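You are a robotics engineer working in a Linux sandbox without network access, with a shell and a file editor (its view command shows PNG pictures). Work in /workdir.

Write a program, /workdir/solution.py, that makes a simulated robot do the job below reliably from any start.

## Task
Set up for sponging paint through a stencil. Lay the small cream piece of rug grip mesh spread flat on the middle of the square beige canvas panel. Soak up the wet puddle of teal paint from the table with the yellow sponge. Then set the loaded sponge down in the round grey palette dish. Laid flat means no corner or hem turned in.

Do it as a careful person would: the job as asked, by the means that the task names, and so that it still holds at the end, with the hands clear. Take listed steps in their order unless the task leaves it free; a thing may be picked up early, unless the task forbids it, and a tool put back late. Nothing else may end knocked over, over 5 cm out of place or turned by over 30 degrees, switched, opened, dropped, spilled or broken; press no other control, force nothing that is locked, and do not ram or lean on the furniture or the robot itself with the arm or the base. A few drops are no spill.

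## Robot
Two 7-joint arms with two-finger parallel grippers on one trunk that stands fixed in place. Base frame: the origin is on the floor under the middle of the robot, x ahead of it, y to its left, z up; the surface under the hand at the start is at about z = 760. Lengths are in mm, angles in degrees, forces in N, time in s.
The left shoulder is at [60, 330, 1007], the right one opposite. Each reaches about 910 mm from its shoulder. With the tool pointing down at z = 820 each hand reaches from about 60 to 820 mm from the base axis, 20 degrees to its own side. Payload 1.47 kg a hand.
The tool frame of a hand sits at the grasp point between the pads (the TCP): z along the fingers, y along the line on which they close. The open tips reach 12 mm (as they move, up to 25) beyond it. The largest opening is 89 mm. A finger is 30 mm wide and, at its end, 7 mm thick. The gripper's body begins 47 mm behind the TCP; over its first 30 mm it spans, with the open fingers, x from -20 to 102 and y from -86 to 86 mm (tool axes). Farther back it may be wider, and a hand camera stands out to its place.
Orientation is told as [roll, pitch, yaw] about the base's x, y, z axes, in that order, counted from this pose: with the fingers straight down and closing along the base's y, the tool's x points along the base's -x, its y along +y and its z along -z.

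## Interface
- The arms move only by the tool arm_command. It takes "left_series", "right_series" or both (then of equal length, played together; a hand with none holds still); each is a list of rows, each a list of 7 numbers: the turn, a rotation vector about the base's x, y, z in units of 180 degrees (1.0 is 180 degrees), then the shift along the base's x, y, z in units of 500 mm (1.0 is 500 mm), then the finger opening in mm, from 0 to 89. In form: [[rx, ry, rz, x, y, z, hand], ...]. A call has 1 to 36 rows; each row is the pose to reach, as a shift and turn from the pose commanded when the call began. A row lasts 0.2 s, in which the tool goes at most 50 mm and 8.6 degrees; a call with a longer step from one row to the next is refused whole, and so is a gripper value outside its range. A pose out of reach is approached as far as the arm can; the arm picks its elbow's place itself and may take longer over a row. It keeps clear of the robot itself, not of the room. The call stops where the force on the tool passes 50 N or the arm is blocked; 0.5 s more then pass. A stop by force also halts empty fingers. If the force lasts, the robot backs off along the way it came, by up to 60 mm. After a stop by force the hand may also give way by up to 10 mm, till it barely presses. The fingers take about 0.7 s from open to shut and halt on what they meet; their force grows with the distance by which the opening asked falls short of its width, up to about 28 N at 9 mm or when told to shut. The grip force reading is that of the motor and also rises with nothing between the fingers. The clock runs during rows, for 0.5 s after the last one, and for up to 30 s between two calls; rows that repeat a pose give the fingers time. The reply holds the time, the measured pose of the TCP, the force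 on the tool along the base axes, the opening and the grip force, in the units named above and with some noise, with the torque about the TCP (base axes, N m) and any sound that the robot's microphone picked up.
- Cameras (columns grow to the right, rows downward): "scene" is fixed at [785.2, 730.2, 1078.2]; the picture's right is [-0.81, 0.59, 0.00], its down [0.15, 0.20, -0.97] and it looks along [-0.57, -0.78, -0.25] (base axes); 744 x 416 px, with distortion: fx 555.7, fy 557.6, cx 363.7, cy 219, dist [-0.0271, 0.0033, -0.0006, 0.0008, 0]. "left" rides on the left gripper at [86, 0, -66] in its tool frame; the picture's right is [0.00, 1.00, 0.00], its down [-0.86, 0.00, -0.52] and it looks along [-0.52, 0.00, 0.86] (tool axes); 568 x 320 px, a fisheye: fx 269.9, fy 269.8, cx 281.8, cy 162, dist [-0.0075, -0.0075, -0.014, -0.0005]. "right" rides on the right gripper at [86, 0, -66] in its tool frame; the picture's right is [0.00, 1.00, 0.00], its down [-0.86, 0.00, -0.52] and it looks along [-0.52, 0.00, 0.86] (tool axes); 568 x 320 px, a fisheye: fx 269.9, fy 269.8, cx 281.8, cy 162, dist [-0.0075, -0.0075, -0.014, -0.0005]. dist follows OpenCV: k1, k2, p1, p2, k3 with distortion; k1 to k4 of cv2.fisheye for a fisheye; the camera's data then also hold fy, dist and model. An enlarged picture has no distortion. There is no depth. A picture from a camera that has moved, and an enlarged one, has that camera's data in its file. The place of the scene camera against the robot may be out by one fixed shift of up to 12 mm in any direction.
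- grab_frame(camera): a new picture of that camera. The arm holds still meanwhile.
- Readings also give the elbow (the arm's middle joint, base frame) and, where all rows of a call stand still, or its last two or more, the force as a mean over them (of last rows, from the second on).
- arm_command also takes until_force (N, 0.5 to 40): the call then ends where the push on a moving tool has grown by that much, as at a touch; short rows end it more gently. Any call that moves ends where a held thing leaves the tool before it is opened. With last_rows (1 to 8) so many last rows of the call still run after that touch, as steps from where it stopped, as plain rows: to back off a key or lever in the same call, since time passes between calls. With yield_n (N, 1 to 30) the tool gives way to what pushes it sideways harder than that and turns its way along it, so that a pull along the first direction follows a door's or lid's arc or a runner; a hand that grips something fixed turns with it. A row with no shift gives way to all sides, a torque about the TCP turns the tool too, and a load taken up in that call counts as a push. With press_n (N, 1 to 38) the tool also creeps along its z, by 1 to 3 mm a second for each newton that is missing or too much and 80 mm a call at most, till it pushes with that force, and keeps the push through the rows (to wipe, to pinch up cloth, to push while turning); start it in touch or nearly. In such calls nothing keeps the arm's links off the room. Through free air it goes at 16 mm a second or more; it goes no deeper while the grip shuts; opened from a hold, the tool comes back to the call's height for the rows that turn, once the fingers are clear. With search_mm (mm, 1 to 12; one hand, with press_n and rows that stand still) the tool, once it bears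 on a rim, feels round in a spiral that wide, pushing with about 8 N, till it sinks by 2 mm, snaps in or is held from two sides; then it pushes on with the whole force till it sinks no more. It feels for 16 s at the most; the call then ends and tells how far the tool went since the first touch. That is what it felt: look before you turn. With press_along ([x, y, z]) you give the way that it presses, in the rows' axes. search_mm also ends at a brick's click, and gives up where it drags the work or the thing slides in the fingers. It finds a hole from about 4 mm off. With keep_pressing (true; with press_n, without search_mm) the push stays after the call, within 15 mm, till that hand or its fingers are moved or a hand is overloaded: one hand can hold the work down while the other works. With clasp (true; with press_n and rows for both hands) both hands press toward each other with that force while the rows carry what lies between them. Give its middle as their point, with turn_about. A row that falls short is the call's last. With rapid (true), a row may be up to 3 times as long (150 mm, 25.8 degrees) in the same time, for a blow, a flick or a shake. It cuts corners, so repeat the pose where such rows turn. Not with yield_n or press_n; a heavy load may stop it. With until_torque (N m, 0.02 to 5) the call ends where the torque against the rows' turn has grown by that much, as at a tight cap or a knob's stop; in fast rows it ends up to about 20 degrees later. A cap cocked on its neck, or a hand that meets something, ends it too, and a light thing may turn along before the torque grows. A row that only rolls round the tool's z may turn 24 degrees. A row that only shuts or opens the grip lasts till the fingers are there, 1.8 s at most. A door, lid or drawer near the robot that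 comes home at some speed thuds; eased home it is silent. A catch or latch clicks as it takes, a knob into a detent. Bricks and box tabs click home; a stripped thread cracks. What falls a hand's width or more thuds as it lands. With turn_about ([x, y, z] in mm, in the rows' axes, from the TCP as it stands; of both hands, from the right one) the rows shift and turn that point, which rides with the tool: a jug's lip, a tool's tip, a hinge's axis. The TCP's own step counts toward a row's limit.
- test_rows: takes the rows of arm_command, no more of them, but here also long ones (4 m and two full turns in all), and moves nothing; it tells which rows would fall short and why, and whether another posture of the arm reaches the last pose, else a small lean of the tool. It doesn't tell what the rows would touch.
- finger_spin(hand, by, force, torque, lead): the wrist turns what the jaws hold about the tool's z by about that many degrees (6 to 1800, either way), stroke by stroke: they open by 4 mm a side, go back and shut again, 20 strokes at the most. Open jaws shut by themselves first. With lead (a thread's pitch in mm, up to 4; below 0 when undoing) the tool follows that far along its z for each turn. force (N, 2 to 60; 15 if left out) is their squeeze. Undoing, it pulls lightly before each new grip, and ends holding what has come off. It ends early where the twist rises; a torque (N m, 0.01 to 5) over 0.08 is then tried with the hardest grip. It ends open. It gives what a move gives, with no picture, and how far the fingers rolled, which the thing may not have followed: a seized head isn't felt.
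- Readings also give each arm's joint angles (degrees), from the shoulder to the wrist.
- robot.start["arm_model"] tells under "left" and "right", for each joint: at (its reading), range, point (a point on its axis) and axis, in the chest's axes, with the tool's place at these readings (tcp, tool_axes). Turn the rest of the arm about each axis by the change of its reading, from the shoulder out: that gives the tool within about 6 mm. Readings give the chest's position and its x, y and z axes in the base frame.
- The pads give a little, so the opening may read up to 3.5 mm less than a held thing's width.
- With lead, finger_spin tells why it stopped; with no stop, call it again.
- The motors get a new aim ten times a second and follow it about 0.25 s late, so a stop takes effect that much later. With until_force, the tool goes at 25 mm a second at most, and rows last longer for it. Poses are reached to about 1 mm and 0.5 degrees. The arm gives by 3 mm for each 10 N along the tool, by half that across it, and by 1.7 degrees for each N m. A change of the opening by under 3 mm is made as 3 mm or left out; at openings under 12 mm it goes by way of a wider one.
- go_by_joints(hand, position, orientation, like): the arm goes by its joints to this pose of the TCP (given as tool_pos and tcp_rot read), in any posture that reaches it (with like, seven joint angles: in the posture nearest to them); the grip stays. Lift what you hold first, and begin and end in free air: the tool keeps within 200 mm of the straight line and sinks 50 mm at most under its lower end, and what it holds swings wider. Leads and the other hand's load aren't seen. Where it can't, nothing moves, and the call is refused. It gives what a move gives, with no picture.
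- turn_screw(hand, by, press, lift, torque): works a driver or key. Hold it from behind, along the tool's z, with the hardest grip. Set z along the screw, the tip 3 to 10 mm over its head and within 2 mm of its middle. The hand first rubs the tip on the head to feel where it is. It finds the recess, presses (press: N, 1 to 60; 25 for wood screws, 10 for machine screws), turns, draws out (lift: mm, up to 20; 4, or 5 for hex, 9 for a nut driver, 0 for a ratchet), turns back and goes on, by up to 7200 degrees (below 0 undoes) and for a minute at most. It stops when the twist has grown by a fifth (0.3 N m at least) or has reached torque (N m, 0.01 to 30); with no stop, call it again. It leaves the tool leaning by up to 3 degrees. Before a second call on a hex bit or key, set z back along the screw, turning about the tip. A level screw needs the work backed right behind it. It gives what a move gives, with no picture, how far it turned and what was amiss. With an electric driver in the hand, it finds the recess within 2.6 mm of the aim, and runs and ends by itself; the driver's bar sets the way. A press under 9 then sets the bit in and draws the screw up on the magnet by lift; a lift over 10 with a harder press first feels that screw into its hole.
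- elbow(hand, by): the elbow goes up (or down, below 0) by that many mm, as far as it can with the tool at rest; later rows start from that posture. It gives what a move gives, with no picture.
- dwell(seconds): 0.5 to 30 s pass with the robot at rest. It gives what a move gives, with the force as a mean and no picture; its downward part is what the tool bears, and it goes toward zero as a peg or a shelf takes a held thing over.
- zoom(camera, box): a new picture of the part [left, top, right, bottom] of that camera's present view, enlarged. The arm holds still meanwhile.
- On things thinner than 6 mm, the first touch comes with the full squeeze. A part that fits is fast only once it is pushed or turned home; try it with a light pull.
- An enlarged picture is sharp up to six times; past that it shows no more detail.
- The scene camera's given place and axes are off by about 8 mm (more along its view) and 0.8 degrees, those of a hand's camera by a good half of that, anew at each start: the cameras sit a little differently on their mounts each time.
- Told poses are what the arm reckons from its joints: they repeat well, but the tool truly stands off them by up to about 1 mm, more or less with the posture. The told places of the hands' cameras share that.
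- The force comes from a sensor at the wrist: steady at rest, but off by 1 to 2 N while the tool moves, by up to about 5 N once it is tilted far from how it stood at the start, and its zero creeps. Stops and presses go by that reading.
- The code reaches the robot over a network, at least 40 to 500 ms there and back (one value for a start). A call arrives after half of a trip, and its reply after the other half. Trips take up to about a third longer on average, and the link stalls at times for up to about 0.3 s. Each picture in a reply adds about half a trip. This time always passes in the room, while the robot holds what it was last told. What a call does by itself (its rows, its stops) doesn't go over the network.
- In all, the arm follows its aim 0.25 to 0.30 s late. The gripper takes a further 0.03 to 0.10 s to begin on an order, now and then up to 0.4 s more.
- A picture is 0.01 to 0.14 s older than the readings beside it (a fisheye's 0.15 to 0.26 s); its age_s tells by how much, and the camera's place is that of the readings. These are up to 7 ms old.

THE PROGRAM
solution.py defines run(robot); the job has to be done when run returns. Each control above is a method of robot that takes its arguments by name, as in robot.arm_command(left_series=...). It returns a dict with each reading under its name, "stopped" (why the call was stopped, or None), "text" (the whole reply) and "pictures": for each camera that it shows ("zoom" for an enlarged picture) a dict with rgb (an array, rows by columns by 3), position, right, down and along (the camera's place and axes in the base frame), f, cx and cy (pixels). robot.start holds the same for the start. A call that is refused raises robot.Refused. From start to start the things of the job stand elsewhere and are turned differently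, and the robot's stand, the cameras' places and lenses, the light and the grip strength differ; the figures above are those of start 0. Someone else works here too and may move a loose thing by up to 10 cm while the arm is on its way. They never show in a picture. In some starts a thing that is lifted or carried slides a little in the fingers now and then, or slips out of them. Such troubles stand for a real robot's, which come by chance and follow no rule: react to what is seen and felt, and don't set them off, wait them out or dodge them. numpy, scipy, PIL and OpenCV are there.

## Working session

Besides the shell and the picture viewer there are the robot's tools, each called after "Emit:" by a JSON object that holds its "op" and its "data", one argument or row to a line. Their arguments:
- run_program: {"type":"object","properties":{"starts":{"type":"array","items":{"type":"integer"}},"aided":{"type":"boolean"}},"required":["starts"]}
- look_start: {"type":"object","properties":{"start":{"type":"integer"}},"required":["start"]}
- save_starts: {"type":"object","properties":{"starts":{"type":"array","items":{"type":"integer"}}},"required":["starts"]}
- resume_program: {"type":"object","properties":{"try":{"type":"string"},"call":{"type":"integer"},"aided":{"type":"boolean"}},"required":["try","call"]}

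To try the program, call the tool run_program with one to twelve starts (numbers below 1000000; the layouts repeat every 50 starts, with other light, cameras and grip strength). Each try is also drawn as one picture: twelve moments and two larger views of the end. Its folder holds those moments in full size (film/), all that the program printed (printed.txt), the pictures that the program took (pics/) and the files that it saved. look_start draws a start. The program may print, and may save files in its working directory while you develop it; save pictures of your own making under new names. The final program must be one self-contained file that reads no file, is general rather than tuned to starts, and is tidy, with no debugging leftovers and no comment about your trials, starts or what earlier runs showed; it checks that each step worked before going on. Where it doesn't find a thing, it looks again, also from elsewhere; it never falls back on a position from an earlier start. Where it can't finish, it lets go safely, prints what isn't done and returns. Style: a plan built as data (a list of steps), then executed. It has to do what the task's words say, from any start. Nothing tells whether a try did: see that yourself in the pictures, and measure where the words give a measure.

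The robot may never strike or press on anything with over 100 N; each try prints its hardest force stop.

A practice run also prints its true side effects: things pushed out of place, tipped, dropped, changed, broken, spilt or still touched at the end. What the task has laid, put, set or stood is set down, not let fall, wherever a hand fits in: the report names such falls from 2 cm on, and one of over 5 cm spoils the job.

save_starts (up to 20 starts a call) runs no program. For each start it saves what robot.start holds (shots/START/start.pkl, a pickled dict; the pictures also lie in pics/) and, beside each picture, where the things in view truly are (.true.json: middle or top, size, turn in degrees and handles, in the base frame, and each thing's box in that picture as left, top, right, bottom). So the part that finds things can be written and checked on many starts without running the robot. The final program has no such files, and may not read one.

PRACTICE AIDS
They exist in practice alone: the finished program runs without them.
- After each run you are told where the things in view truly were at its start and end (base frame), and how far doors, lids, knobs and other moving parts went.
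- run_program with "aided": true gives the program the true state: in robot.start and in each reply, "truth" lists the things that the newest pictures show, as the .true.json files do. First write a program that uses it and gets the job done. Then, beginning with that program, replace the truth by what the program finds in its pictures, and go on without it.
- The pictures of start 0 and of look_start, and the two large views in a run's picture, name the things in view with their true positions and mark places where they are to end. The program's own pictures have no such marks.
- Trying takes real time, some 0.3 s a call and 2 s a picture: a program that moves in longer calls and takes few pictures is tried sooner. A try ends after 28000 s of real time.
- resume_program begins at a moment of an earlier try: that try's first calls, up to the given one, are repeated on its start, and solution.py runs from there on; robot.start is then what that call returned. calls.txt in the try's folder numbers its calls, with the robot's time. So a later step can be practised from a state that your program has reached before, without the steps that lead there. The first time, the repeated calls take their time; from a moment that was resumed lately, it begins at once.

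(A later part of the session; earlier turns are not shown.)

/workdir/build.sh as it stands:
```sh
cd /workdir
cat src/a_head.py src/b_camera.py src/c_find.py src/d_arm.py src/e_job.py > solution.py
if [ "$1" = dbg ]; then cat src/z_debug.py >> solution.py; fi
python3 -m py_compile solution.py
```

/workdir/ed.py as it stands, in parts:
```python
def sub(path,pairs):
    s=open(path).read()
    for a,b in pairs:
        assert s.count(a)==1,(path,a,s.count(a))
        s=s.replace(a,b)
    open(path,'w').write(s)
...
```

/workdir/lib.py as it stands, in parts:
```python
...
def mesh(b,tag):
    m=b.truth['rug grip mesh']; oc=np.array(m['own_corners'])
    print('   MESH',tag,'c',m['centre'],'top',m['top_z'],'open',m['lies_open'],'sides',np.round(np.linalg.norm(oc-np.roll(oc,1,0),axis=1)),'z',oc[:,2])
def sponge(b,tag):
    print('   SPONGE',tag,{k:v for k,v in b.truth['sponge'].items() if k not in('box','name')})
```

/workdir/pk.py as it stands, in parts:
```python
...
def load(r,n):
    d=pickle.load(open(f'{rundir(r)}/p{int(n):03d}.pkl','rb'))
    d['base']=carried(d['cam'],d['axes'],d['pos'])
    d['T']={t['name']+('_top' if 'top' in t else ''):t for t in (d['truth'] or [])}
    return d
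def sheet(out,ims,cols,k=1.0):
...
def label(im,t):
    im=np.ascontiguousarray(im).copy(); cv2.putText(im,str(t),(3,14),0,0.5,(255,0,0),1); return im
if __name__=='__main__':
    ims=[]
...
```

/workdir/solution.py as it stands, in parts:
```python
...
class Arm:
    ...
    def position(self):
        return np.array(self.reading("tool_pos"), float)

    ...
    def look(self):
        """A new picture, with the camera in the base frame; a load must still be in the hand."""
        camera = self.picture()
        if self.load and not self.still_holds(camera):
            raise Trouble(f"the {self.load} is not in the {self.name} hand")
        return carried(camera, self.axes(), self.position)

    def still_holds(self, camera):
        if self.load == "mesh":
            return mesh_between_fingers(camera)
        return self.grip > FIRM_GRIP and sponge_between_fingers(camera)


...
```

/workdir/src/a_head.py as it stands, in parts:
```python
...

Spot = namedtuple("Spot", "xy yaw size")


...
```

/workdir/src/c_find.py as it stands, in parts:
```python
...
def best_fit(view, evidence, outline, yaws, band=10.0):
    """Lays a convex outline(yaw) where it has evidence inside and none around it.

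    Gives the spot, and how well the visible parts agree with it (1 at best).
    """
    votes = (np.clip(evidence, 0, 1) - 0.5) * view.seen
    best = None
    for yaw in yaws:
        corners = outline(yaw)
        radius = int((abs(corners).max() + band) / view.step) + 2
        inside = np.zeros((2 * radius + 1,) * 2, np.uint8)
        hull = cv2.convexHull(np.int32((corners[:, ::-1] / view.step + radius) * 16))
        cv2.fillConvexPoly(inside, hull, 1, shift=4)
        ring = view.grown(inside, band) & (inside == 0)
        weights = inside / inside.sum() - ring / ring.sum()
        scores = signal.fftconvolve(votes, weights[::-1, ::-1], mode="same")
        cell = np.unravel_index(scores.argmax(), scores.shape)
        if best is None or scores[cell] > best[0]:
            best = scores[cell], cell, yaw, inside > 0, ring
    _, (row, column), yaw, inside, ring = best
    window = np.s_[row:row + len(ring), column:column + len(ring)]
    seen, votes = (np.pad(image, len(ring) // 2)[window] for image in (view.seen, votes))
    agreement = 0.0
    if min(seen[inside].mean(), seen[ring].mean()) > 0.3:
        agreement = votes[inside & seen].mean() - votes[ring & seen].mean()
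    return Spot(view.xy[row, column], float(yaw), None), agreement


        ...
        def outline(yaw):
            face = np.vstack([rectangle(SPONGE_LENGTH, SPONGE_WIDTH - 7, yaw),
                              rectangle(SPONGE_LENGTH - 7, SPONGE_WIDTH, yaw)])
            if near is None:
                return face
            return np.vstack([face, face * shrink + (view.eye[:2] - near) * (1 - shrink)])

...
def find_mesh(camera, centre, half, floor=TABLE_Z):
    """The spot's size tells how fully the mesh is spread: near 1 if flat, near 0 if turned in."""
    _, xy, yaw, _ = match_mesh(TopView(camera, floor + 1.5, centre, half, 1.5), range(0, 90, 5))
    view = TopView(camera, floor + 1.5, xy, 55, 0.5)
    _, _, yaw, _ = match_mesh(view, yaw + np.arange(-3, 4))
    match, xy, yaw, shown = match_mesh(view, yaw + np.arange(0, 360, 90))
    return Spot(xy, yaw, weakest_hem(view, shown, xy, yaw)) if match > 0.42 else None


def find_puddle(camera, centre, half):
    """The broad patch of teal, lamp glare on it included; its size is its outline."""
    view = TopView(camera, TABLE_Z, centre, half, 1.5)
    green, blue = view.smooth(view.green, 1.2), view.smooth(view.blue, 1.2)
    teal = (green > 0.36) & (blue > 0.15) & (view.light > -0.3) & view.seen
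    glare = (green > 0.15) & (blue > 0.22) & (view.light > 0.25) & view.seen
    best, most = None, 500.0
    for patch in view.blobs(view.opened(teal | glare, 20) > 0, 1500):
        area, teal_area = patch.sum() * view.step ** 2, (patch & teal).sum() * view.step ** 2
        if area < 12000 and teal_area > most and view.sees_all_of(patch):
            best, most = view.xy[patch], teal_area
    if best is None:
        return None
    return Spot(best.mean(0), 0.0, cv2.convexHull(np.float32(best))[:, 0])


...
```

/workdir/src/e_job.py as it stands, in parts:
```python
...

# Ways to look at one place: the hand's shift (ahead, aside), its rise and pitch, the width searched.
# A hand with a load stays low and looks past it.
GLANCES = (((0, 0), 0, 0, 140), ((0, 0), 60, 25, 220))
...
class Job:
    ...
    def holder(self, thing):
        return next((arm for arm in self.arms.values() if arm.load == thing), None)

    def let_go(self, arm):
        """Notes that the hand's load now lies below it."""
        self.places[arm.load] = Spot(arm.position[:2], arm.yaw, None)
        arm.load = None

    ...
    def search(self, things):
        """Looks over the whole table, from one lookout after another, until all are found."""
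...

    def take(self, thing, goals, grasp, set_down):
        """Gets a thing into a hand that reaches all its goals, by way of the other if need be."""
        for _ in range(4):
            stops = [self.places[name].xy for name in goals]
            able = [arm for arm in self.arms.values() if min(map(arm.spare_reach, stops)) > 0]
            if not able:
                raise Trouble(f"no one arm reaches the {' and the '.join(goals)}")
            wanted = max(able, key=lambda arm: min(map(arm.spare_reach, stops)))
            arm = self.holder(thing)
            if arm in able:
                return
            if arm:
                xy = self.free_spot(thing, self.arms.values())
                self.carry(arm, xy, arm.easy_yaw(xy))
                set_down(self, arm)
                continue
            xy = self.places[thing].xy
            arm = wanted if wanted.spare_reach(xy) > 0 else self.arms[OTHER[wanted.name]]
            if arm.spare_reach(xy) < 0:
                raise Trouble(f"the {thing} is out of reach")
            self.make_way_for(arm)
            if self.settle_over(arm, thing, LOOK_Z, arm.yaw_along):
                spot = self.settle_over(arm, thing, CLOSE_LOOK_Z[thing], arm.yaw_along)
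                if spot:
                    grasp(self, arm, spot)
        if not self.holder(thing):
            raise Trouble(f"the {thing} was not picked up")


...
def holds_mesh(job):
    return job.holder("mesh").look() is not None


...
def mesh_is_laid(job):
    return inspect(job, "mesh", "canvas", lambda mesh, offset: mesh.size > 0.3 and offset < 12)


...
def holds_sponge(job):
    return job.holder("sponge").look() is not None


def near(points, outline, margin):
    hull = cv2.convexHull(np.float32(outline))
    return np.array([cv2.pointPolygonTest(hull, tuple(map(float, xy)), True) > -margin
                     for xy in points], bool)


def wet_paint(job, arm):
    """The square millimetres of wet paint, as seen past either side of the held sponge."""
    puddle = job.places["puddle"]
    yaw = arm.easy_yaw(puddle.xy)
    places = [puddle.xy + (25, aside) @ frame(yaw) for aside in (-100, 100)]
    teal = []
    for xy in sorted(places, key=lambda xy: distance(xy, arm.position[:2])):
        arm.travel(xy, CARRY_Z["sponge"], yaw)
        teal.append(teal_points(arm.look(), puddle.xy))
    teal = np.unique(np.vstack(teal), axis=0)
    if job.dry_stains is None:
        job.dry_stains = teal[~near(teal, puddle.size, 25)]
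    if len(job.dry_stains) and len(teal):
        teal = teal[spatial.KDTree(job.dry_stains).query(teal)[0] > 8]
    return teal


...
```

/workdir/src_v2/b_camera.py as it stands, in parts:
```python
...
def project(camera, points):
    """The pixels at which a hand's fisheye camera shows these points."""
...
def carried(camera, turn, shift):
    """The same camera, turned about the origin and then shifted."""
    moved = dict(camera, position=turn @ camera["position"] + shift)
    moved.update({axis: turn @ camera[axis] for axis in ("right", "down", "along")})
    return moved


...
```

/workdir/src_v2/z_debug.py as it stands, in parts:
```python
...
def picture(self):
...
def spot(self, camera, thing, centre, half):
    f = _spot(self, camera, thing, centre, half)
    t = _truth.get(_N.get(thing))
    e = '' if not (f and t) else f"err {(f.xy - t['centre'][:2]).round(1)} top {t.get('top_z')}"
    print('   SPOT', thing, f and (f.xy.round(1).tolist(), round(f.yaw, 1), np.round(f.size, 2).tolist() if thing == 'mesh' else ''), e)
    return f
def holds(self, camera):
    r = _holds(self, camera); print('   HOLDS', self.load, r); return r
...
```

View /workdir/v/t.png

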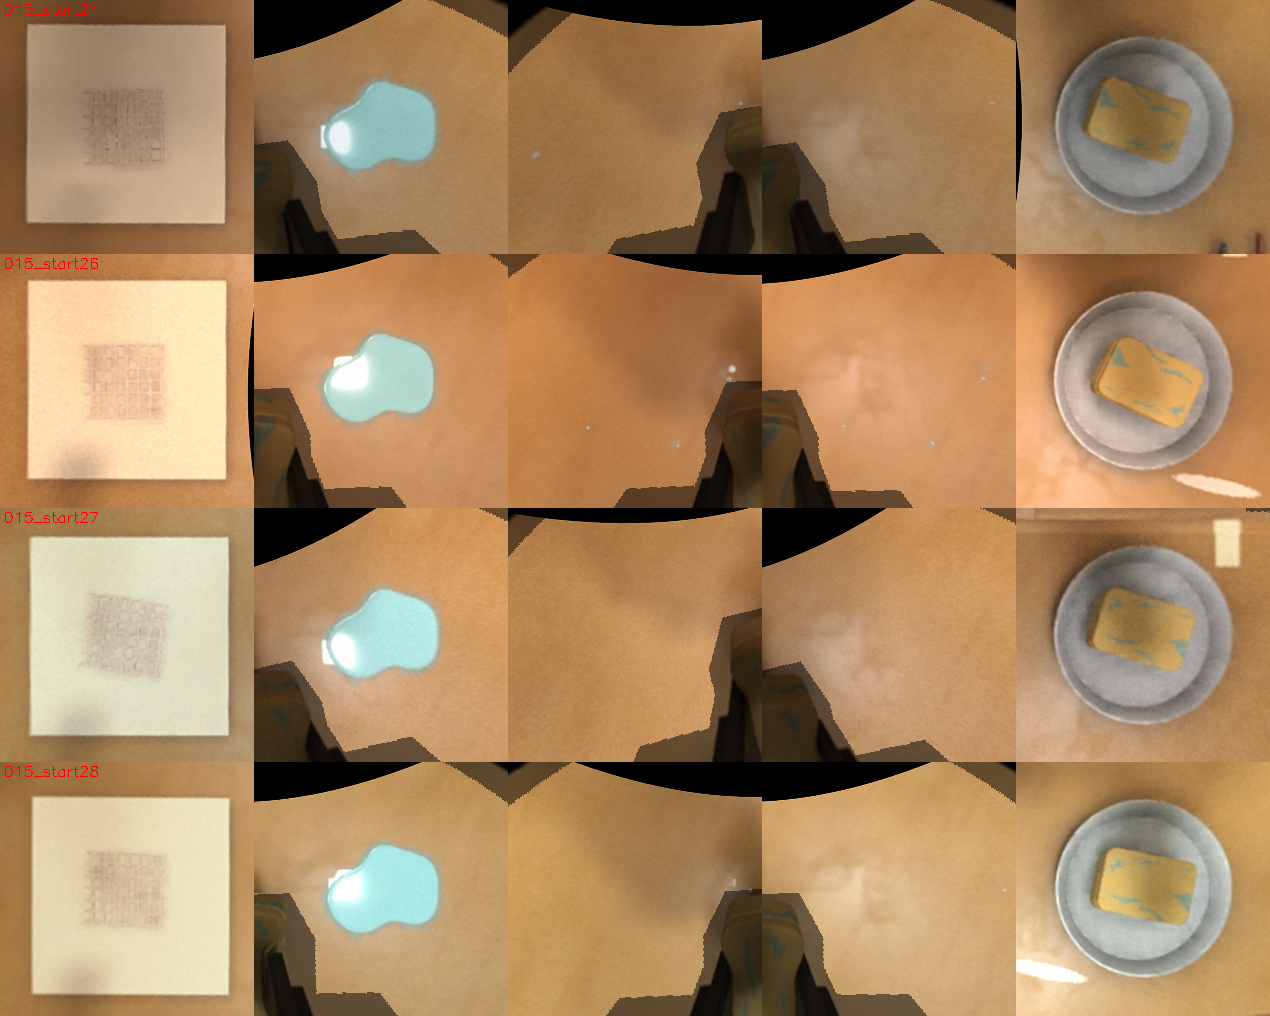

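```bash
cd /workdir && cat > e10.py <<'E'
from ed import *
sub('src/a_head.py',[
('Spot = namedtuple("Spot", "xy yaw size")\n','''# Where a thing lies; the mesh also tells how fully it is spread, the puddle its outline.
Spot = namedtuple("Spot", "xy yaw spread outline", defaults=(None, None))
'''),
])
sub('src/c_find.py',[
("return Spot(view.xy[row, column], float(yaw), None), agreement","return Spot(view.xy[row, column], float(yaw)), agreement"),
('''"""The spot's size tells how fully the mesh is spread: near 1 if flat, near 0 if turned in."""''',
 '''"""The spot's spread is near 1 if the mesh lies flat, near 0 if a corner or hem is turned in."""'''),
('''"""The broad patch of teal, lamp glare on it included; its size is its outline."""''','''"""The broad patch of teal, lamp glare on it included."""'''),
("Spot(best.mean(0), 0.0, cv2.convexHull(np.float32(best))[:, 0])","Spot(best.mean(0), 0.0, outline=cv2.convexHull(np.float32(best)))"),
])
sub('src/e_job.py',[
("# Ways to look at one place: the hand's shift (ahead, aside), its rise and pitch, the width searched.\n# A hand with a load stays low and looks past it.",
 "# Ways to look at one place: the hand's shift (ahead, aside), its rise and pitch, and how far\n# round the place to search. A hand with a load stays low and looks past it."),
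("Spot(arm.position[:2], arm.yaw, None)","Spot(arm.position[:2], arm.yaw)"),
('''    return job.holder("mesh").look() is not None
''','''    return job.holds("mesh")
'''),
('''    return job.holder("sponge").look() is not None
''','''    return job.holds("sponge")
'''),
('''    def let_go(self, arm):''','''    def holds(self, thing):
        arm = self.holder(thing)
        return arm is not None and arm.still_holds(arm.picture())

    def let_go(self, arm):'''),
("lambda mesh, offset: mesh.size > 0.3 and offset < 12","lambda mesh, offset: mesh.spread > 0.3 and offset < 12"),
('''def near(points, outline, margin):
    hull = cv2.convexHull(np.float32(outline))
    return np.array([cv2.pointPolygonTest(hull, tuple(map(float, xy)), True) > -margin
''','''def near(points, outline, margin):
    return np.array([cv2.pointPolygonTest(outline, tuple(map(float, xy)), True) > -margin
'''),
("near(teal, puddle.size, 25)","near(teal, puddle.outline, 25)"),
('''def take(self, thing, goals, grasp, set_down):''','''def take(self, thing, goals, grasp, set_down):'''),
('''    """The square millimetres of wet paint, as seen past either side of the held sponge."""''',
 '''    """The square millimetres of wet paint, as seen past either side of the held sponge.

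    Teal that lies away from the puddle before any wiping is an old stain and does not count.
    """'''),
])
sub('src/z_debug.py',[("np.round(f.size, 2)","np.round(f.spread, 2)")])
E
python3 e10.py && sh build.sh && awk 'length>100' solution.py; python3 -m pyflakes solution.py; wc solution.py
```

```text
  997  5046 42616 solution.py
python3.13: No module named pyflakes
```

```bash
cd /workdir && cat > lint.py <<'E'
import ast,collections
t=ast.parse(open('solution.py').read())
used=collections.Counter()
for n in ast.walk(t):
    if isinstance(n,ast.Name) and isinstance(n.ctx,ast.Load): used[n.id]+=1
    if isinstance(n,ast.Attribute) and isinstance(n.ctx,ast.Load): used[n.attr]+=1
for n in ast.walk(t):
    if isinstance(n,(ast.FunctionDef,ast.ClassDef)) and not used[n.name]: print('def',n.name)
    if isinstance(n,ast.alias) and not used[n.asname or n.name]: print('import',n.name)
    if isinstance(n,ast.Attribute) and isinstance(n.ctx,ast.Store) and not used[n.attr]: print('attr',n.attr)
    if isinstance(n,ast.FunctionDef):
        loads={m.id for m in ast.walk(n) if isinstance(m,ast.Name) and isinstance(m.ctx,ast.Load)}
        for m in ast.walk(n):
            if isinstance(m,ast.Name) and isinstance(m.ctx,ast.Store) and m.id not in loads and m.id!='_': print('local',n.name,m.id)
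        for a in n.args.args:
            if a.arg not in loads and a.arg!='self': print('arg',n.name,a.arg)
for n in t.body:
    if isinstance(n,ast.Assign):
        for m in ast.walk(n.targets[0]):
            if isinstance(m,ast.Name) and not used[m.id]: print('const',m.id)
E
python3 lint.py; sh build.sh dbg
```

```text
def __init__
def __init__
def __init__
```

Emit:
{"op": "run_program", "data": {
  "starts": [30,31,32,33,34,35,36,37,38,39]
}}

```text
start 30: the program ran to its end; ended at 187 s after 96 calls; force stops 0; side effects: none; picture: runs/016_start30/film.png
truly, at the start (base frame, mm): rug grip mesh middle [445.0, 120.0, 761.0], its own corners [[422.0, 153.0, 761.0], [411.0, 98.0, 761.0], [472.0, 86.0, 761.0], [483.0, 141.0, 761.0]], 100% lying open; canvas face top [425.0, -360.0, 764.0], turned -90.0 degrees; sponge middle [392.0, -167.0, 774.0]; palette top [518.0, 350.0, 764.0], turned 107.0 degrees; canvas panel middle [425.0, -360.0, 762.0], turned -90.0 degrees; brayer roller middle [600.0, -365.0, 775.0], turned to 0.3 degrees (shut 0.0, open 360.0); brayer middle [595.0, -431.0, 771.0], turned 86.0 degrees; gear stamp middle [715.0, -355.0, 773.0], turned -86.0 degrees; palette middle [518.0, 350.0, 769.0], turned 107.0 degrees; clock stamp middle [710.0, -430.0, 773.0], turned -97.0 degrees
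truly, at the end (base frame, mm): rug grip mesh middle [425.0, -356.0, 765.0], its own corners [[455.0, -330.0, 765.0], [400.0, -325.0, 765.0], [394.0, -387.0, 765.0], [450.0, -392.0, 765.0]], 100% lying open; canvas face top [425.0, -360.0, 764.0], turned -90.0 degrees; sponge middle [517.0, 349.0, 778.0]; palette top [518.0, 350.0, 764.0], turned 107.0 degrees; canvas panel middle [425.0, -360.0, 762.0], turned -90.0 degrees; palette middle [518.0, 350.0, 769.0], turned 107.0 degrees; brayer middle [595.0, -431.0, 771.0], turned 86.0 degrees; brayer roller middle [600.0, -365.0, 775.0], turned to 0.3 degrees (shut 0.0, open 360.0)
truly, parts that move: brayer roller turns from 0 (shut) to 360 (open) degrees: 0.3 at the start, 0.3 to 0.3 on the way, 0.3 at the end; white paint flip lid turns from 0 (shut) to 160 (open) degrees: -0 at the start, -0 to -0 on the way, -0 at the end; teal paint flip lid turns from 0 (shut) to 160 (open) degrees: -0 at the start, -0 to -0 on the way, -0 at the end; sepia ink pad lid turns from 0 (shut) to 170 (open) degrees: -0 at the start, -0 to -0 on the way, -0 at the end

start 31: the program ran to its end; ended at 138 s after 83 calls; force stops 0; side effects: none; picture: runs/016_start31/film.png
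truly, at the start (base frame, mm): rug grip mesh middle [445.0, 170.0, 761.0], its own corners [[422.0, 203.0, 761.0], [411.0, 148.0, 761.0], [472.0, 136.0, 761.0], [483.0, 191.0, 761.0]], 100% lying open; canvas face top [425.0, -310.0, 764.0], turned -90.0 degrees; sponge middle [509.0, -69.0, 774.0]; palette top [371.0, 366.0, 764.0], turned 116.0 degrees; canvas panel middle [425.0, -310.0, 762.0], turned -90.0 degrees; palette middle [371.0, 366.0, 769.0], turned 116.0 degrees; brayer roller middle [600.0, -315.0, 775.0], turned to 0.3 degrees (shut 0.0, open 360.0); brayer middle [595.0, -381.0, 771.0], turned 86.0 degrees; journal page middle [749.0, 68.0, 761.0], its own corners [[620.0, 159.0, 761.0], [631.0, -23.0, 761.0], [873.0, -13.0, 761.0], [870.0, 169.0, 761.0]], 100% lying open; craft mat middle [753.0, 60.0, 760.0], its own corners [[550.0, 312.0, 760.0], [550.0, -192.0, 760.0], [956.0, -192.0, 760.0], [956.0, 312.0, 760.0]], 100% lying open; gear stamp middle [715.0, -305.0, 773.0], turned -86.0 degrees; clock stamp middle [710.0, -380.0, 773.0], turned -97.0 degrees
truly, at the end (base frame, mm): rug grip mesh middle [425.0, -310.0, 765.0], its own corners [[456.0, -284.0, 765.0], [400.0, -279.0, 765.0], [395.0, -341.0, 765.0], [450.0, -346.0, 765.0]], 100% lying open; canvas face top [425.0, -310.0, 764.0], turned -90.0 degrees; sponge middle [372.0, 366.0, 778.0]; palette top [371.0, 366.0, 764.0], turned 116.0 degrees; palette middle [371.0, 366.0, 769.0], turned 116.0 degrees; canvas panel middle [425.0, -310.0, 762.0], turned -90.0 degrees; brayer middle [595.0, -381.0, 771.0], turned 86.0 degrees; brayer roller middle [600.0, -315.0, 775.0], turned to 0.3 degrees (shut 0.0, open 360.0)
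truly, parts that move: brayer roller turns from 0 (shut) to 360 (open) degrees: 0.3 at the start, 0.3 to 0.3 on the way, 0.3 at the end; white paint flip lid turns from 0 (shut) to 160 (open) degrees: -0 at the start, -0 to -0 on the way, -0 at the end; teal paint flip lid turns from 0 (shut) to 160 (open) degrees: -0 at the start, -0 to -0 on the way, -0 at the end; sepia ink pad lid turns from 0 (shut) to 170 (open) degrees: -0 at the start, -0 to -0 on the way, -0 at the end

start 32: the program ran to its end; ended at 156 s after 83 calls; force stops 0; side effects: none; picture: runs/016_start32/film.png
truly, at the start (base frame, mm): rug grip mesh middle [495.0, 170.0, 761.0], its own corners [[472.0, 203.0, 761.0], [461.0, 148.0, 761.0], [522.0, 136.0, 761.0], [533.0, 191.0, 761.0]], 100% lying open; canvas face top [475.0, -310.0, 764.0], turned -90.0 degrees; sponge middle [393.0, -102.0, 774.0]; palette top [392.0, 290.0, 764.0], turned 20.0 degrees; canvas panel middle [475.0, -310.0, 762.0], turned -90.0 degrees; brayer roller middle [650.0, -315.0, 775.0], turned to 0.3 degrees (shut 0.0, open 360.0); palette middle [392.0, 290.0, 769.0], turned 20.0 degrees; brayer middle [645.0, -381.0, 771.0], turned 86.0 degrees; gear stamp middle [765.0, -305.0, 773.0], turned -86.0 degrees
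truly, at the end (base frame, mm): rug grip mesh middle [476.0, -311.0, 765.0], its own corners [[504.0, -283.0, 765.0], [449.0, -281.0, 765.0], [447.0, -344.0, 765.0], [503.0, -346.0, 765.0]], 100% lying open; canvas face top [475.0, -310.0, 764.0], turned -90.0 degrees; sponge middle [390.0, 289.0, 778.0]; palette top [392.0, 290.0, 764.0], turned 20.0 degrees; palette middle [392.0, 290.0, 769.0], turned 20.0 degrees; canvas panel middle [475.0, -310.0, 762.0], turned -90.0 degrees; brayer middle [645.0, -381.0, 771.0], turned 86.0 degrees; brayer roller middle [650.0, -315.0, 775.0], turned to 0.3 degrees (shut 0.0, open 360.0)
truly, parts that move: brayer roller turns from 0 (shut) to 360 (open) degrees: 0.3 at the start, 0.3 to 0.3 on the way, 0.3 at the end; white paint flip lid turns from 0 (shut) to 160 (open) degrees: -0 at the start, -0 to -0 on the way, -0 at the end; teal paint flip lid turns from 0 (shut) to 160 (open) degrees: -0 at the start, -0 to -0 on the way, -0 at the end; sepia ink pad lid turns from 0 (shut) to 170 (open) degrees: -0 at the start, -0 to -0 on the way, -0 at the end

start 33: the program ran to its end; ended at 145 s after 97 calls; force stops 0; side effects: none; picture: runs/016_start33/film.png
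truly, at the start (base frame, mm): rug grip mesh middle [495.0, 170.0, 761.0], its own corners [[472.0, 203.0, 761.0], [461.0, 148.0, 761.0], [522.0, 136.0, 761.0], [533.0, 191.0, 761.0]], 100% lying open; canvas face top [475.0, -310.0, 764.0], turned -90.0 degrees; sponge middle [467.0, -190.0, 774.0]; palette top [491.0, 375.0, 764.0], turned 115.0 degrees; canvas panel middle [475.0, -310.0, 762.0], turned -90.0 degrees; brayer roller middle [650.0, -315.0, 775.0], turned to 0.3 degrees (shut 0.0, open 360.0); brayer middle [645.0, -381.0, 771.0], turned 86.0 degrees; palette middle [491.0, 375.0, 769.0], turned 115.0 degrees; gear stamp middle [765.0, -305.0, 773.0], turned -86.0 degrees; clock stamp middle [760.0, -380.0, 773.0], turned -97.0 degrees
truly, at the end (base frame, mm): rug grip mesh middle [476.0, -311.0, 765.0], its own corners [[506.0, -285.0, 765.0], [451.0, -280.0, 765.0], [445.0, -342.0, 765.0], [500.0, -347.0, 765.0]], 100% lying open; canvas face top [475.0, -310.0, 764.0], turned -90.0 degrees; sponge middle [490.0, 374.0, 778.0]; palette top [491.0, 375.0, 764.0], turned 115.0 degrees; palette middle [491.0, 375.0, 769.0], turned 115.0 degrees; canvas panel middle [475.0, -310.0, 762.0], turned -90.0 degrees; brayer middle [645.0, -381.0, 771.0], turned 86.0 degrees; brayer roller middle [650.0, -315.0, 775.0], turned to 0.3 degrees (shut 0.0, open 360.0)
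truly, parts that move: brayer roller turns from 0 (shut) to 360 (open) degrees: 0.3 at the start, 0.3 to 0.3 on the way, 0.3 at the end; white paint flip lid turns from 0 (shut) to 160 (open) degrees: -0 at the start, -0 to -0 on the way, -0 at the end; teal paint flip lid turns from 0 (shut) to 160 (open) degrees: -0 at the start, -0 to -0 on the way, -0 at the end; sepia ink pad lid turns from 0 (shut) to 170 (open) degrees: -0 at the start, -0 to -0 on the way, -0 at the end

start 34: the program ran to its end; ended at 184 s after 97 calls; force stops 0; side effects: none; picture: runs/016_start34/film.png
truly, at the start (base frame, mm): rug grip mesh middle [445.0, 170.0, 761.0], its own corners [[422.0, 203.0, 761.0], [411.0, 148.0, 761.0], [472.0, 136.0, 761.0], [483.0, 191.0, 761.0]], 100% lying open; canvas face top [425.0, -310.0, 764.0], turned -90.0 degrees; sponge middle [518.0, 13.0, 774.0]; palette top [521.0, 431.0, 764.0], turned -67.0 degrees; canvas panel middle [425.0, -310.0, 762.0], turned -90.0 degrees; brayer roller middle [600.0, -315.0, 775.0], turned to 0.3 degrees (shut 0.0, open 360.0); brayer middle [595.0, -381.0, 771.0], turned 86.0 degrees; gear stamp middle [715.0, -305.0, 773.0], turned -86.0 degrees; palette middle [521.0, 431.0, 769.0], turned -67.0 degrees; clock stamp middle [710.0, -380.0, 773.0], turned -97.0 degrees
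truly, at the end (base frame, mm): rug grip mesh middle [425.0, -307.0, 765.0], its own corners [[450.0, -276.0, 765.0], [395.0, -282.0, 765.0], [401.0, -343.0, 765.0], [456.0, -338.0, 765.0]], 100% lying open; canvas face top [425.0, -310.0, 764.0], turned -90.0 degrees; sponge middle [520.0, 430.0, 778.0]; palette top [521.0, 431.0, 764.0], turned -67.0 degrees; canvas panel middle [425.0, -310.0, 762.0], turned -90.0 degrees; palette middle [521.0, 431.0, 769.0], turned -67.0 degrees; brayer middle [595.0, -381.0, 771.0], turned 86.0 degrees; brayer roller middle [600.0, -315.0, 775.0], turned to 0.3 degrees (shut 0.0, open 360.0)
truly, parts that move: brayer roller turns from 0 (shut) to 360 (open) degrees: 0.3 at the start, 0.3 to 0.3 on the way, 0.3 at the end; white paint flip lid turns from 0 (shut) to 160 (open) degrees: -0 at the start, -0 to -0 on the way, -0 at the end; teal paint flip lid turns from 0 (shut) to 160 (open) degrees: -0 at the start, -0 to -0 on the way, -0 at the end; sepia ink pad lid turns from 0 (shut) to 170 (open) degrees: -0 at the start, -0 to -0 on the way, -0 at the end

start 35: the program ran to its end; ended at 149 s after 97 calls; force stops 0; side effects: none; picture: runs/016_start35/film.png
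truly, at the start (base frame, mm): rug grip mesh middle [495.0, 170.0, 761.0], its own corners [[472.0, 203.0, 761.0], [461.0, 148.0, 761.0], [522.0, 136.0, 761.0], [533.0, 191.0, 761.0]], 100% lying open; canvas face top [475.0, -310.0, 764.0], turned -90.0 degrees; sponge middle [378.0, -138.0, 774.0]; palette top [392.0, 390.0, 764.0], turned -16.0 degrees; canvas panel middle [475.0, -310.0, 762.0], turned -90.0 degrees; palette middle [392.0, 390.0, 769.0], turned -16.0 degrees; brayer roller middle [650.0, -315.0, 775.0], turned to 0.3 degrees (shut 0.0, open 360.0); brayer middle [645.0, -381.0, 771.0], turned 86.0 degrees; gear stamp middle [765.0, -305.0, 773.0], turned -86.0 degrees
truly, at the end (base frame, mm): rug grip mesh middle [479.0, -312.0, 765.0], its own corners [[504.0, -282.0, 765.0], [449.0, -285.0, 765.0], [453.0, -348.0, 765.0], [509.0, -344.0, 765.0]], 100% lying open; canvas face top [475.0, -310.0, 764.0], turned -90.0 degrees; sponge middle [394.0, 389.0, 778.0]; palette top [392.0, 390.0, 764.0], turned -16.0 degrees; palette middle [392.0, 390.0, 769.0], turned -16.0 degrees; canvas panel middle [475.0, -310.0, 762.0], turned -90.0 degrees; brayer middle [645.0, -381.0, 771.0], turned 86.0 degrees; brayer roller middle [650.0, -315.0, 775.0], turned to 0.3 degrees (shut 0.0, open 360.0)
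truly, parts that move: brayer roller turns from 0 (shut) to 360 (open) degrees: 0.3 at the start, 0.3 to 0.3 on the way, 0.3 at the end; white paint flip lid turns from 0 (shut) to 160 (open) degrees: -0 at the start, -0 to -0 on the way, -0 at the end; teal paint flip lid turns from 0 (shut) to 160 (open) degrees: -0 at the start, -0 to -0 on the way, -0 at the end; sepia ink pad lid turns from 0 (shut) to 170 (open) degrees: -0 at the start, -0 to -0 on the way, -0 at the end

start 36: the program ran to its end; ended at 159 s after 97 calls; force stops 0; side effects: none; picture: runs/016_start36/film.png
truly, at the start (base frame, mm): rug grip mesh middle [445.0, 120.0, 761.0], its own corners [[422.0, 153.0, 761.0], [411.0, 98.0, 761.0], [472.0, 86.0, 761.0], [483.0, 141.0, 761.0]], 100% lying open; canvas face top [425.0, -360.0, 764.0], turned -90.0 degrees; sponge middle [419.0, -230.0, 774.0]; palette top [463.0, 308.0, 764.0], turned -6.0 degrees; brayer roller middle [600.0, -365.0, 775.0], turned to 0.3 degrees (shut 0.0, open 360.0); canvas panel middle [425.0, -360.0, 762.0], turned -90.0 degrees; brayer middle [595.0, -431.0, 771.0], turned 86.0 degrees; gear stamp middle [715.0, -355.0, 773.0], turned -86.0 degrees; clock stamp middle [710.0, -430.0, 773.0], turned -97.0 degrees; palette middle [463.0, 308.0, 769.0], turned -6.0 degrees; sepia ink pad lid middle [824.0, -385.0, 776.0], turned to -0.0 degrees (shut 0.0, open 170.0); sepia ink pad middle [827.0, -385.0, 767.0], turned -90.0 degrees; teal paint flip lid middle [872.0, -146.0, 855.0], turned to -0.0 degrees (shut 0.0, open 160.0); bottle cap middle [873.0, -145.0, 846.0], turned -23.0 degrees
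truly, at the end (base frame, mm): rug grip mesh middle [428.0, -359.0, 765.0], its own corners [[456.0, -330.0, 765.0], [400.0, -330.0, 765.0], [400.0, -393.0, 765.0], [456.0, -392.0, 765.0]], 100% lying open; canvas face top [425.0, -360.0, 764.0], turned -90.0 degrees; sponge middle [464.0, 306.0, 778.0]; palette top [463.0, 308.0, 764.0], turned -6.0 degrees; canvas panel middle [425.0, -360.0, 762.0], turned -90.0 degrees; palette middle [463.0, 308.0, 769.0], turned -6.0 degrees; brayer middle [595.0, -431.0, 771.0], turned 86.0 degrees; brayer roller middle [600.0, -365.0, 775.0], turned to 0.3 degrees (shut 0.0, open 360.0)
truly, parts that move: brayer roller turns from 0 (shut) to 360 (open) degrees: 0.3 at the start, 0.3 to 0.3 on the way, 0.3 at the end; sepia ink pad lid turns from 0 (shut) to 170 (open) degrees: -0 at the start, -0 to -0 on the way, -0 at the end; teal paint flip lid turns from 0 (shut) to 160 (open) degrees: -0 at the start, -0 to -0 on the way, -0 at the end; white paint flip lid turns from 0 (shut) to 160 (open) degrees: -0 at the start, -0 to -0 on the way, -0 at the end

start 37: the program ran to its end; ended at 143 s after 97 calls; force stops 0; side effects: none; picture: runs/016_start37/film.png
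truly, at the start (base frame, mm): rug grip mesh middle [445.0, 120.0, 761.0], its own corners [[422.0, 153.0, 761.0], [411.0, 98.0, 761.0], [472.0, 86.0, 761.0], [483.0, 141.0, 761.0]], 100% lying open; canvas face top [425.0, -360.0, 764.0], turned -90.0 degrees; sponge middle [434.0, -244.0, 774.0]; palette top [437.0, 549.0, 764.0], turned 83.0 degrees; canvas panel middle [425.0, -360.0, 762.0], turned -90.0 degrees; brayer roller middle [600.0, -365.0, 775.0], turned to 0.3 degrees (shut 0.0, open 360.0); brayer middle [595.0, -431.0, 771.0], turned 86.0 degrees; journal page middle [749.0, 18.0, 761.0], its own corners [[620.0, 109.0, 761.0], [631.0, -73.0, 761.0], [873.0, -63.0, 761.0], [870.0, 119.0, 761.0]], 100% lying open; craft mat middle [753.0, 10.0, 760.0], its own corners [[550.0, 262.0, 760.0], [550.0, -242.0, 760.0], [956.0, -242.0, 760.0], [956.0, 262.0, 760.0]], 100% lying open; gear stamp middle [715.0, -355.0, 773.0], turned -86.0 degrees
truly, at the end (base frame, mm): rug grip mesh middle [424.0, -358.0, 765.0], its own corners [[453.0, -330.0, 765.0], [397.0, -329.0, 765.0], [395.0, -391.0, 765.0], [451.0, -393.0, 765.0]], 100% lying open; canvas face top [425.0, -360.0, 764.0], turned -90.0 degrees; sponge middle [438.0, 548.0, 778.0]; palette top [437.0, 549.0, 764.0], turned 83.0 degrees; canvas panel middle [425.0, -360.0, 762.0], turned -90.0 degrees; palette middle [437.0, 549.0, 769.0], turned 83.0 degrees; brayer middle [595.0, -431.0, 771.0], turned 86.0 degrees; brayer roller middle [600.0, -365.0, 775.0], turned to 0.3 degrees (shut 0.0, open 360.0)
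truly, parts that move: brayer roller turns from 0 (shut) to 360 (open) degrees: 0.3 at the start, 0.3 to 0.3 on the way, 0.3 at the end; white paint flip lid turns from 0 (shut) to 160 (open) degrees: -0 at the start, -0 to -0 on the way, -0 at the end; teal paint flip lid turns from 0 (shut) to 160 (open) degrees: -0 at the start, -0 to -0 on the way, -0 at the end; sepia ink pad lid turns from 0 (shut) to 170 (open) degrees: -0 at the start, -0 to -0 on the way, -0 at the end

start 38: the program ran to its end; ended at 152 s after 97 calls; force stops 0; side effects: none; picture: runs/016_start38/film.png
truly, at the start (base frame, mm): rug grip mesh middle [445.0, 170.0, 761.0], its own corners [[422.0, 203.0, 761.0], [411.0, 148.0, 761.0], [472.0, 136.0, 761.0], [483.0, 191.0, 761.0]], 100% lying open; canvas face top [425.0, -310.0, 764.0], turned -90.0 degrees; sponge middle [326.0, -148.0, 774.0]; palette top [393.0, 350.0, 764.0], turned 67.0 degrees; palette middle [393.0, 350.0, 769.0], turned 67.0 degrees; canvas panel middle [425.0, -310.0, 762.0], turned -90.0 degrees; brayer roller middle [600.0, -315.0, 775.0], turned to 0.3 degrees (shut 0.0, open 360.0); brayer middle [595.0, -381.0, 771.0], turned 86.0 degrees; gear stamp middle [715.0, -305.0, 773.0], turned -86.0 degrees; journal page middle [749.0, 68.0, 761.0], its own corners [[620.0, 159.0, 761.0], [631.0, -23.0, 761.0], [873.0, -13.0, 761.0], [870.0, 169.0, 761.0]], 100% lying open
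truly, at the end (base frame, mm): rug grip mesh middle [423.0, -309.0, 765.0], its own corners [[453.0, -283.0, 765.0], [398.0, -278.0, 765.0], [393.0, -340.0, 765.0], [448.0, -345.0, 765.0]], 100% lying open; canvas face top [425.0, -310.0, 764.0], turned -90.0 degrees; sponge middle [392.0, 347.0, 778.0]; palette top [393.0, 350.0, 764.0], turned 67.0 degrees; palette middle [393.0, 350.0, 769.0], turned 67.0 degrees; canvas panel middle [425.0, -310.0, 762.0], turned -90.0 degrees; brayer middle [595.0, -381.0, 771.0], turned 86.0 degrees; brayer roller middle [600.0, -315.0, 775.0], turned to 0.3 degrees (shut 0.0, open 360.0)
truly, parts that move: brayer roller turns from 0 (shut) to 360 (open) degrees: 0.3 at the start, 0.3 to 0.3 on the way, 0.3 at the end; sepia ink pad lid turns from 0 (shut) to 170 (open) degrees: -0 at the start, -0 to -0 on the way, -0 at the end

start 39: the program ran to its end; ended at 181 s after 97 calls; force stops 0; side effects: none; picture: runs/016_start39/film.png
truly, at the start (base frame, mm): rug grip mesh middle [445.0, 170.0, 761.0], its own corners [[422.0, 203.0, 761.0], [411.0, 148.0, 761.0], [472.0, 136.0, 761.0], [483.0, 191.0, 761.0]], 100% lying open; canvas face top [425.0, -310.0, 764.0], turned -90.0 degrees; sponge middle [470.0, -131.0, 774.0]; palette top [344.0, 565.0, 764.0], turned -172.0 degrees; canvas panel middle [425.0, -310.0, 762.0], turned -90.0 degrees; brayer roller middle [600.0, -315.0, 775.0], turned to 0.3 degrees (shut 0.0, open 360.0); brayer middle [595.0, -381.0, 771.0], turned 86.0 degrees; gear stamp middle [715.0, -305.0, 773.0], turned -86.0 degrees; clock stamp middle [710.0, -380.0, 773.0], turned -97.0 degrees
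truly, at the end (base frame, mm): rug grip mesh middle [429.0, -310.0, 765.0], its own corners [[456.0, -281.0, 765.0], [400.0, -282.0, 765.0], [402.0, -344.0, 765.0], [458.0, -343.0, 765.0]], 100% lying open; canvas face top [425.0, -310.0, 764.0], turned -90.0 degrees; sponge middle [348.0, 562.0, 778.0]; palette top [344.0, 565.0, 764.0], turned -172.0 degrees; palette middle [344.0, 565.0, 769.0], turned -172.0 degrees; canvas panel middle [425.0, -310.0, 762.0], turned -90.0 degrees; brayer middle [595.0, -381.0, 771.0], turned 86.0 degrees; brayer roller middle [600.0, -315.0, 775.0], turned to 0.3 degrees (shut 0.0, open 360.0)
truly, parts that move: brayer roller turns from 0 (shut) to 360 (open) degrees: 0.3 at the start, 0.3 to 0.3 on the way, 0.3 at the end; white paint flip lid turns from 0 (shut) to 160 (open) degrees: -0 at the start, -0 to -0 on the way, -0 at the end; teal paint flip lid turns from 0 (shut) to 160 (open) degrees: -0 at the start, -0 to -0 on the way, -0 at the end; sepia ink pad lid turns from 0 (shut) to 170 (open) degrees: -0 at the start, -0 to -0 on the way, -0 at the end
```

```bash
cd /workdir && python3 rep.py 16; cat runs/016_start30/printed.txt
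```

```text
016_start30 j7max 153.4 pinch ['11.2'] teal [4266, 4307, 23, 49, 0, 0] spread [0.89, 0.9, 0.85, 0.93] none 0 []
016_start31 j7max 156.2 pinch ['9.7'] teal [4160, 4402, 0, 0, 0, 2] spread [0.87, 0.77, 0.9, 0.88] none 0 []
016_start32 j7max 153.6 pinch ['7.5'] teal [4351, 4490, 0, 0, 0, 0] spread [0.88, 0.83, 0.86, 0.81] none 0 []
016_start33 j7max 155.7 pinch ['10.0'] teal [4136, 4352, 4, 2, 0, 0] spread [0.88, 0.89, 0.7, 0.77] none 0 []
016_start34 j7max 156.1 pinch ['10.8'] teal [4313, 4107, 12, 0, 0, 0] spread [0.93, 0.92, 0.82, 0.91] none 0 []
016_start35 j7max 155.6 pinch ['9.3'] teal [3850, 4232, 6, 0, 0, 0] spread [0.91, 0.89, 0.85, 0.78] none 0 []
016_start36 j7max 158.0 pinch ['10.0'] teal [4322, 4492, 0, 20, 12, 8] spread [0.94, 0.84, 0.83, 0.89] none 0 []
016_start37 j7max 156.1 pinch ['10.7'] teal [4329, 4524, 2, 0, 10, 0] spread [0.88, 0.87, 0.89, 0.75] none 0 []
016_start38 j7max 155.4 pinch ['11.2'] teal [4133, 4394, 7, 5, 0, 0] spread [0.87, 0.83, 0.79, 0.78] none 0 []
016_start39 j7max 149.1 pinch ['11.2'] teal [4033, 4327, 0, 14, 4, 0] spread [0.93, 0.78, 0.86, 0.83] none 0 []
```

View /workdir/v/t.png

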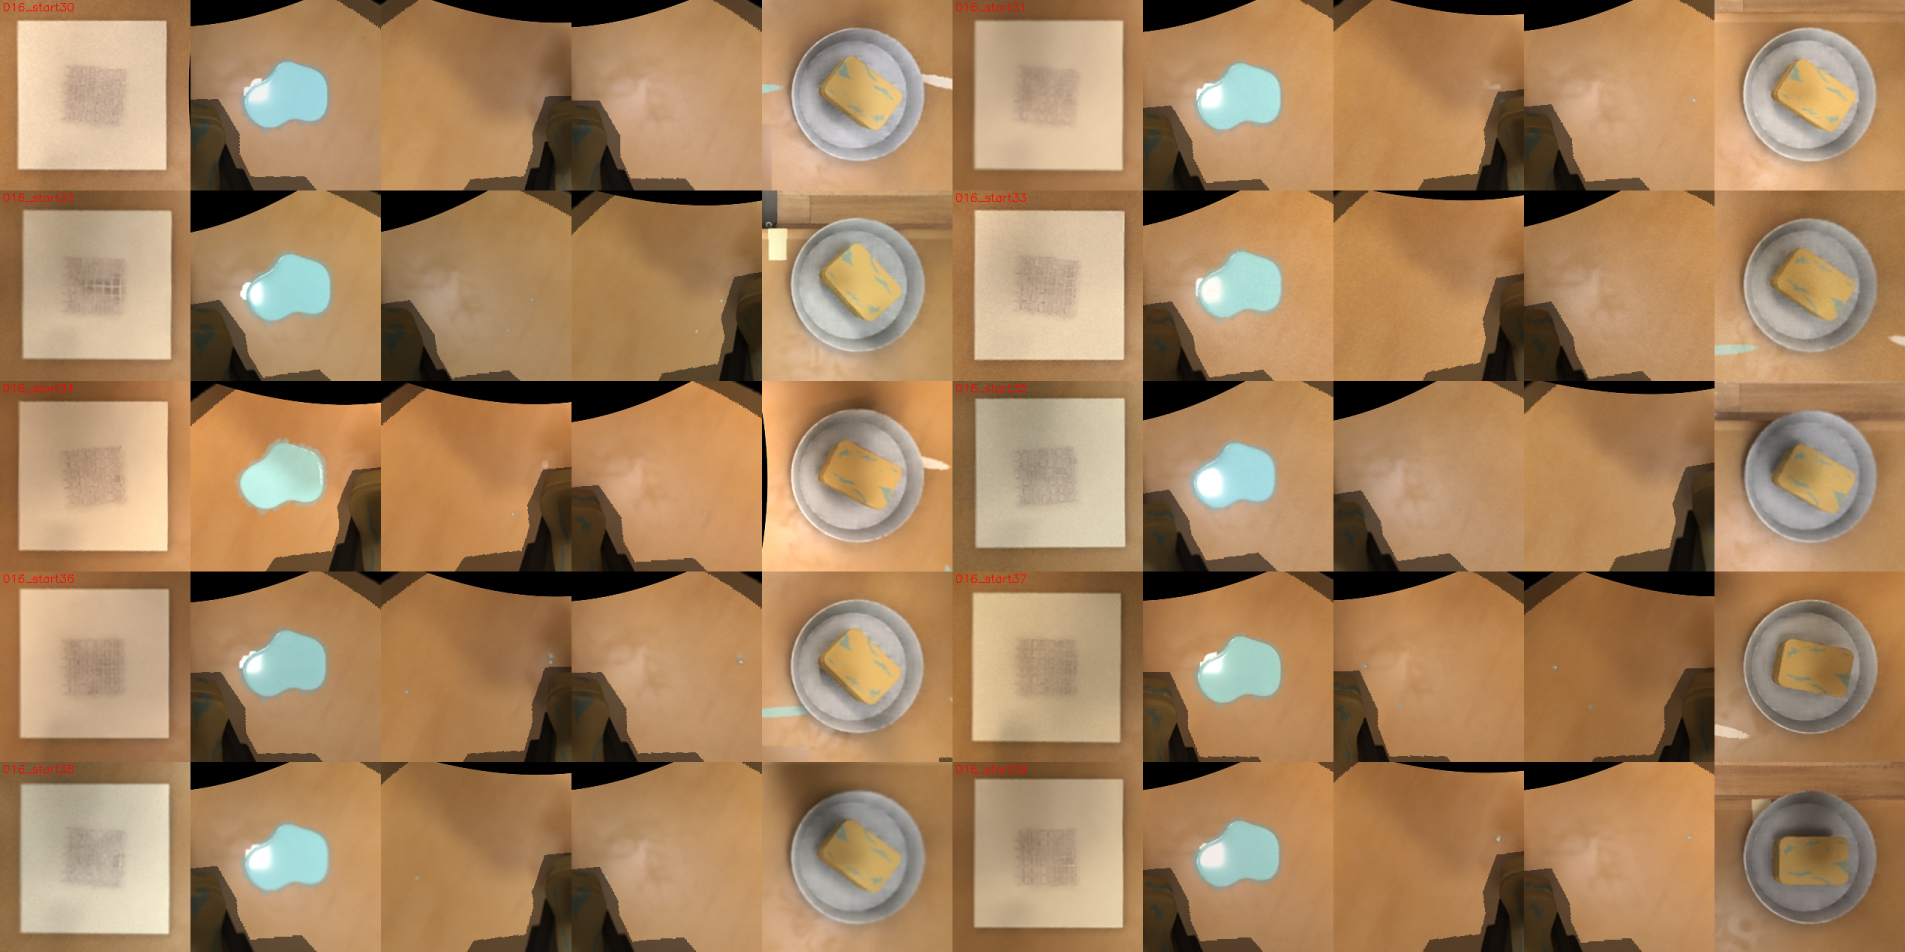

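```bash
cd /workdir && sed -n 12,50p runs/016_start32/log.txt | cut -c1-170; ls runs/016_start32/film; cat > g5.py <<'E'
exec(open('pk.py').read().split("if __name__")[0])
ims=[]
for D,ns in (('016_start32',None),('016_start35',None)):
    L=open(f'runs/{D}/log.txt').read().splitlines(); M=[]
    for l in L:
        w=l.split()
        if w[0]=='PIC': pic=int(w[1])
        if w[0]=='SPOT' and w[1]=='mesh' and w[2]!='None': M.append((pic,eval(l[l.index('['):l.index(']')+1])))
    for n,xy in M[-2:]:
        d=pickle.load(open(f'runs/{D}/p{n:03d}.pkl','rb')); c=carried(d['cam'],d['axes'],d['pos'])
        p=np.int32(project(c,np.r_[xy,765])); im=c['rgb'][max(p[1]-50,0):p[1]+50,p[0]-50:p[0]+50]
        ims.append(label(cv2.resize(im,None,fx=4,fy=4,interpolation=cv2.INTER_CUBIC),f'{D} {n}'))
sheet('v/u.png',ims,4)
E
python3 g5.py
```

```text
   SPOT sponge ([390.7, -103.1], -91.0, '') 
   SPOT puddle ([450.5, -0.6], 0.0, '') 
   SPOT puddle ([446.9, -3.5], 0.0, '') 
done: find the things
   9.5 l n10  [330.0, 430.0, 1060.3] [-0.2, 0.3, 70.6] F[-0.5, 0.1, -0.3] gap 88.9 gf 0.1 j7 -111.4 
   13.4 r n11  [495.6, 169.3, 911.2] [-0.1, -0.1, -11.1] F[0.1, 0.1, 0.0] gap 88.9 gf 0.1 j7 -134.2 
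   PIC 3 right 
   SPOT mesh ([492.5, 169.6], 348.0, 0.8799999952316284) 
   16.2 r n3  [492.1, 168.8, 821.2] [0.0, 0.1, -11.7] F[0.1, -0.1, 0.1] gap 88.9 gf 0.1 j7 -136.3 
   PIC 4 right 
   SPOT mesh ([494.0, 169.6], 348.0, 0.8299999833106995) 
   19.6 r n3  [493.9, 170.2, 797.5] [0.2, 0.2, -12.2] F[0.2, 0.2, 0.1] gap 26.0 gf 0.1 j7 -136.2 
   21.7 r n10 {'until_force': 2.0} [493.6, 171.0, 787.0] [-0.3, -0.3, -12.2] F[0.0, -0.1, 1.1] gap 26.0 gf 0.2 j7 -135.7 stopped in row 6 (right hand): the force on the t
   29.7 r n7 {'press_n': 5} [494.6, 171.6, 786.8] [0.1, -0.3, -12.2] F[0.6, -0.4, 4.2] gap 7.5 gf 0.7 j7 -135.9 
   31.7 r n5  [493.7, 170.0, 833.6] [-0.5, 0.3, -12.2] F[-0.2, -0.4, -0.8] gap 7.3 gf 0.5 j7 -134.3 
   32.9 r n1  [494.8, 172.0, 836.6] [0.2, -0.2, -12.2] F[0.1, 0.0, 0.5] gap 7.3 gf 0.1 j7 -134.3 
   PIC 5 right 
   HOLDS mesh True
done: pick up the mesh
   35.5 r n6  [547.9, 51.3, 837.7] [0.0, 0.1, -51.7] F[0.0, -0.2, -0.2] gap 7.3 gf 0.4 j7 -111.8 
   38.4 r n10  [537.5, -191.1, 837.3] [0.2, 0.1, -71.3] F[-0.5, 0.3, 0.3] gap 7.3 gf 0.3 j7 -118.3 
   40.5 r n6  [470.7, -311.5, 836.3] [0.0, 0.1, -90.9] F[0.1, 0.0, 0.6] gap 7.3 gf 0.6 j7 -111.8 
   41.6 r n1  [472.0, -311.8, 837.8] [0.0, 0.0, -90.8] F[-0.3, -0.2, 0.1] gap 7.3 gf 0.0 j7 -111.7 
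   PIC 6 right 
   HOLDS mesh True
   SPOT canvas ([476.0, -308.8], 1.0, '') 
   43.8 r n3  [475.9, -308.5, 837.3] [-0.1, -0.2, -89.3] F[-0.2, 0.1, 0.4] gap 7.3 gf 0.5 j7 -112.3 
   46.0 r n6  [475.2, -308.6, 806.3] [-0.1, -0.2, -89.3] F[-0.1, -0.4, 0.3] gap 7.3 gf 0.1 j7 -114.7 
   48.5 r n6  [475.2, -308.5, 806.3] [-0.1, -0.2, -89.3] F[-0.1, -0.3, 0.1] gap 35.6 gf 0.1 j7 -114.7 
   50.2 r n4  [475.5, -308.4, 854.0] [0.3, 0.3, -89.3] F[-0.3, 0.0, 0.4] gap 35.6 gf 0.1 j7 -111.4 
   51.4 r n1  [475.7, -308.8, 869.2] [0.1, -0.2, -89.2] F[0.1, 0.4, 0.1] gap 35.6 gf 0.0 j7 -110.6 
   53.1 r n1  [476.3, -308.9, 910.0] [-0.4, 0.1, -88.9] F[0.0, 0.0, 0.0] gap 88.9 gf 0.1 j7 -110.5 
   PIC 7 right 
   SPOT canvas ([475.0, -307.8], 1.0, '') 
   PIC 8 right 
   SPOT mesh ([475.5, -308.8], 268.0, 0.8600000143051147) 
done: lay the mesh flat on the middle of the canvas
   57.3 r n6  [329.6, -430.0, 1060.2] [0.4, 0.1, -70.5] F[0.3, -0.1, 0.1] gap 88.9 gf 0.1 j7 -151.5 
   61.0 l n14  [391.5, -103.3, 909.2] [0.3, -0.1, 89.1] F[0.2, 0.4, -0.6] gap 88.9 gf 0.0 j7 -34.3 
00_0s.png
01_16s.png
02_35s.png
03_46s.png
04_57s.png
05_69s.png
06_86s.png
07_98s.png
08_110s.png
09_124s.png
10_146s.png
11_156s.png
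```

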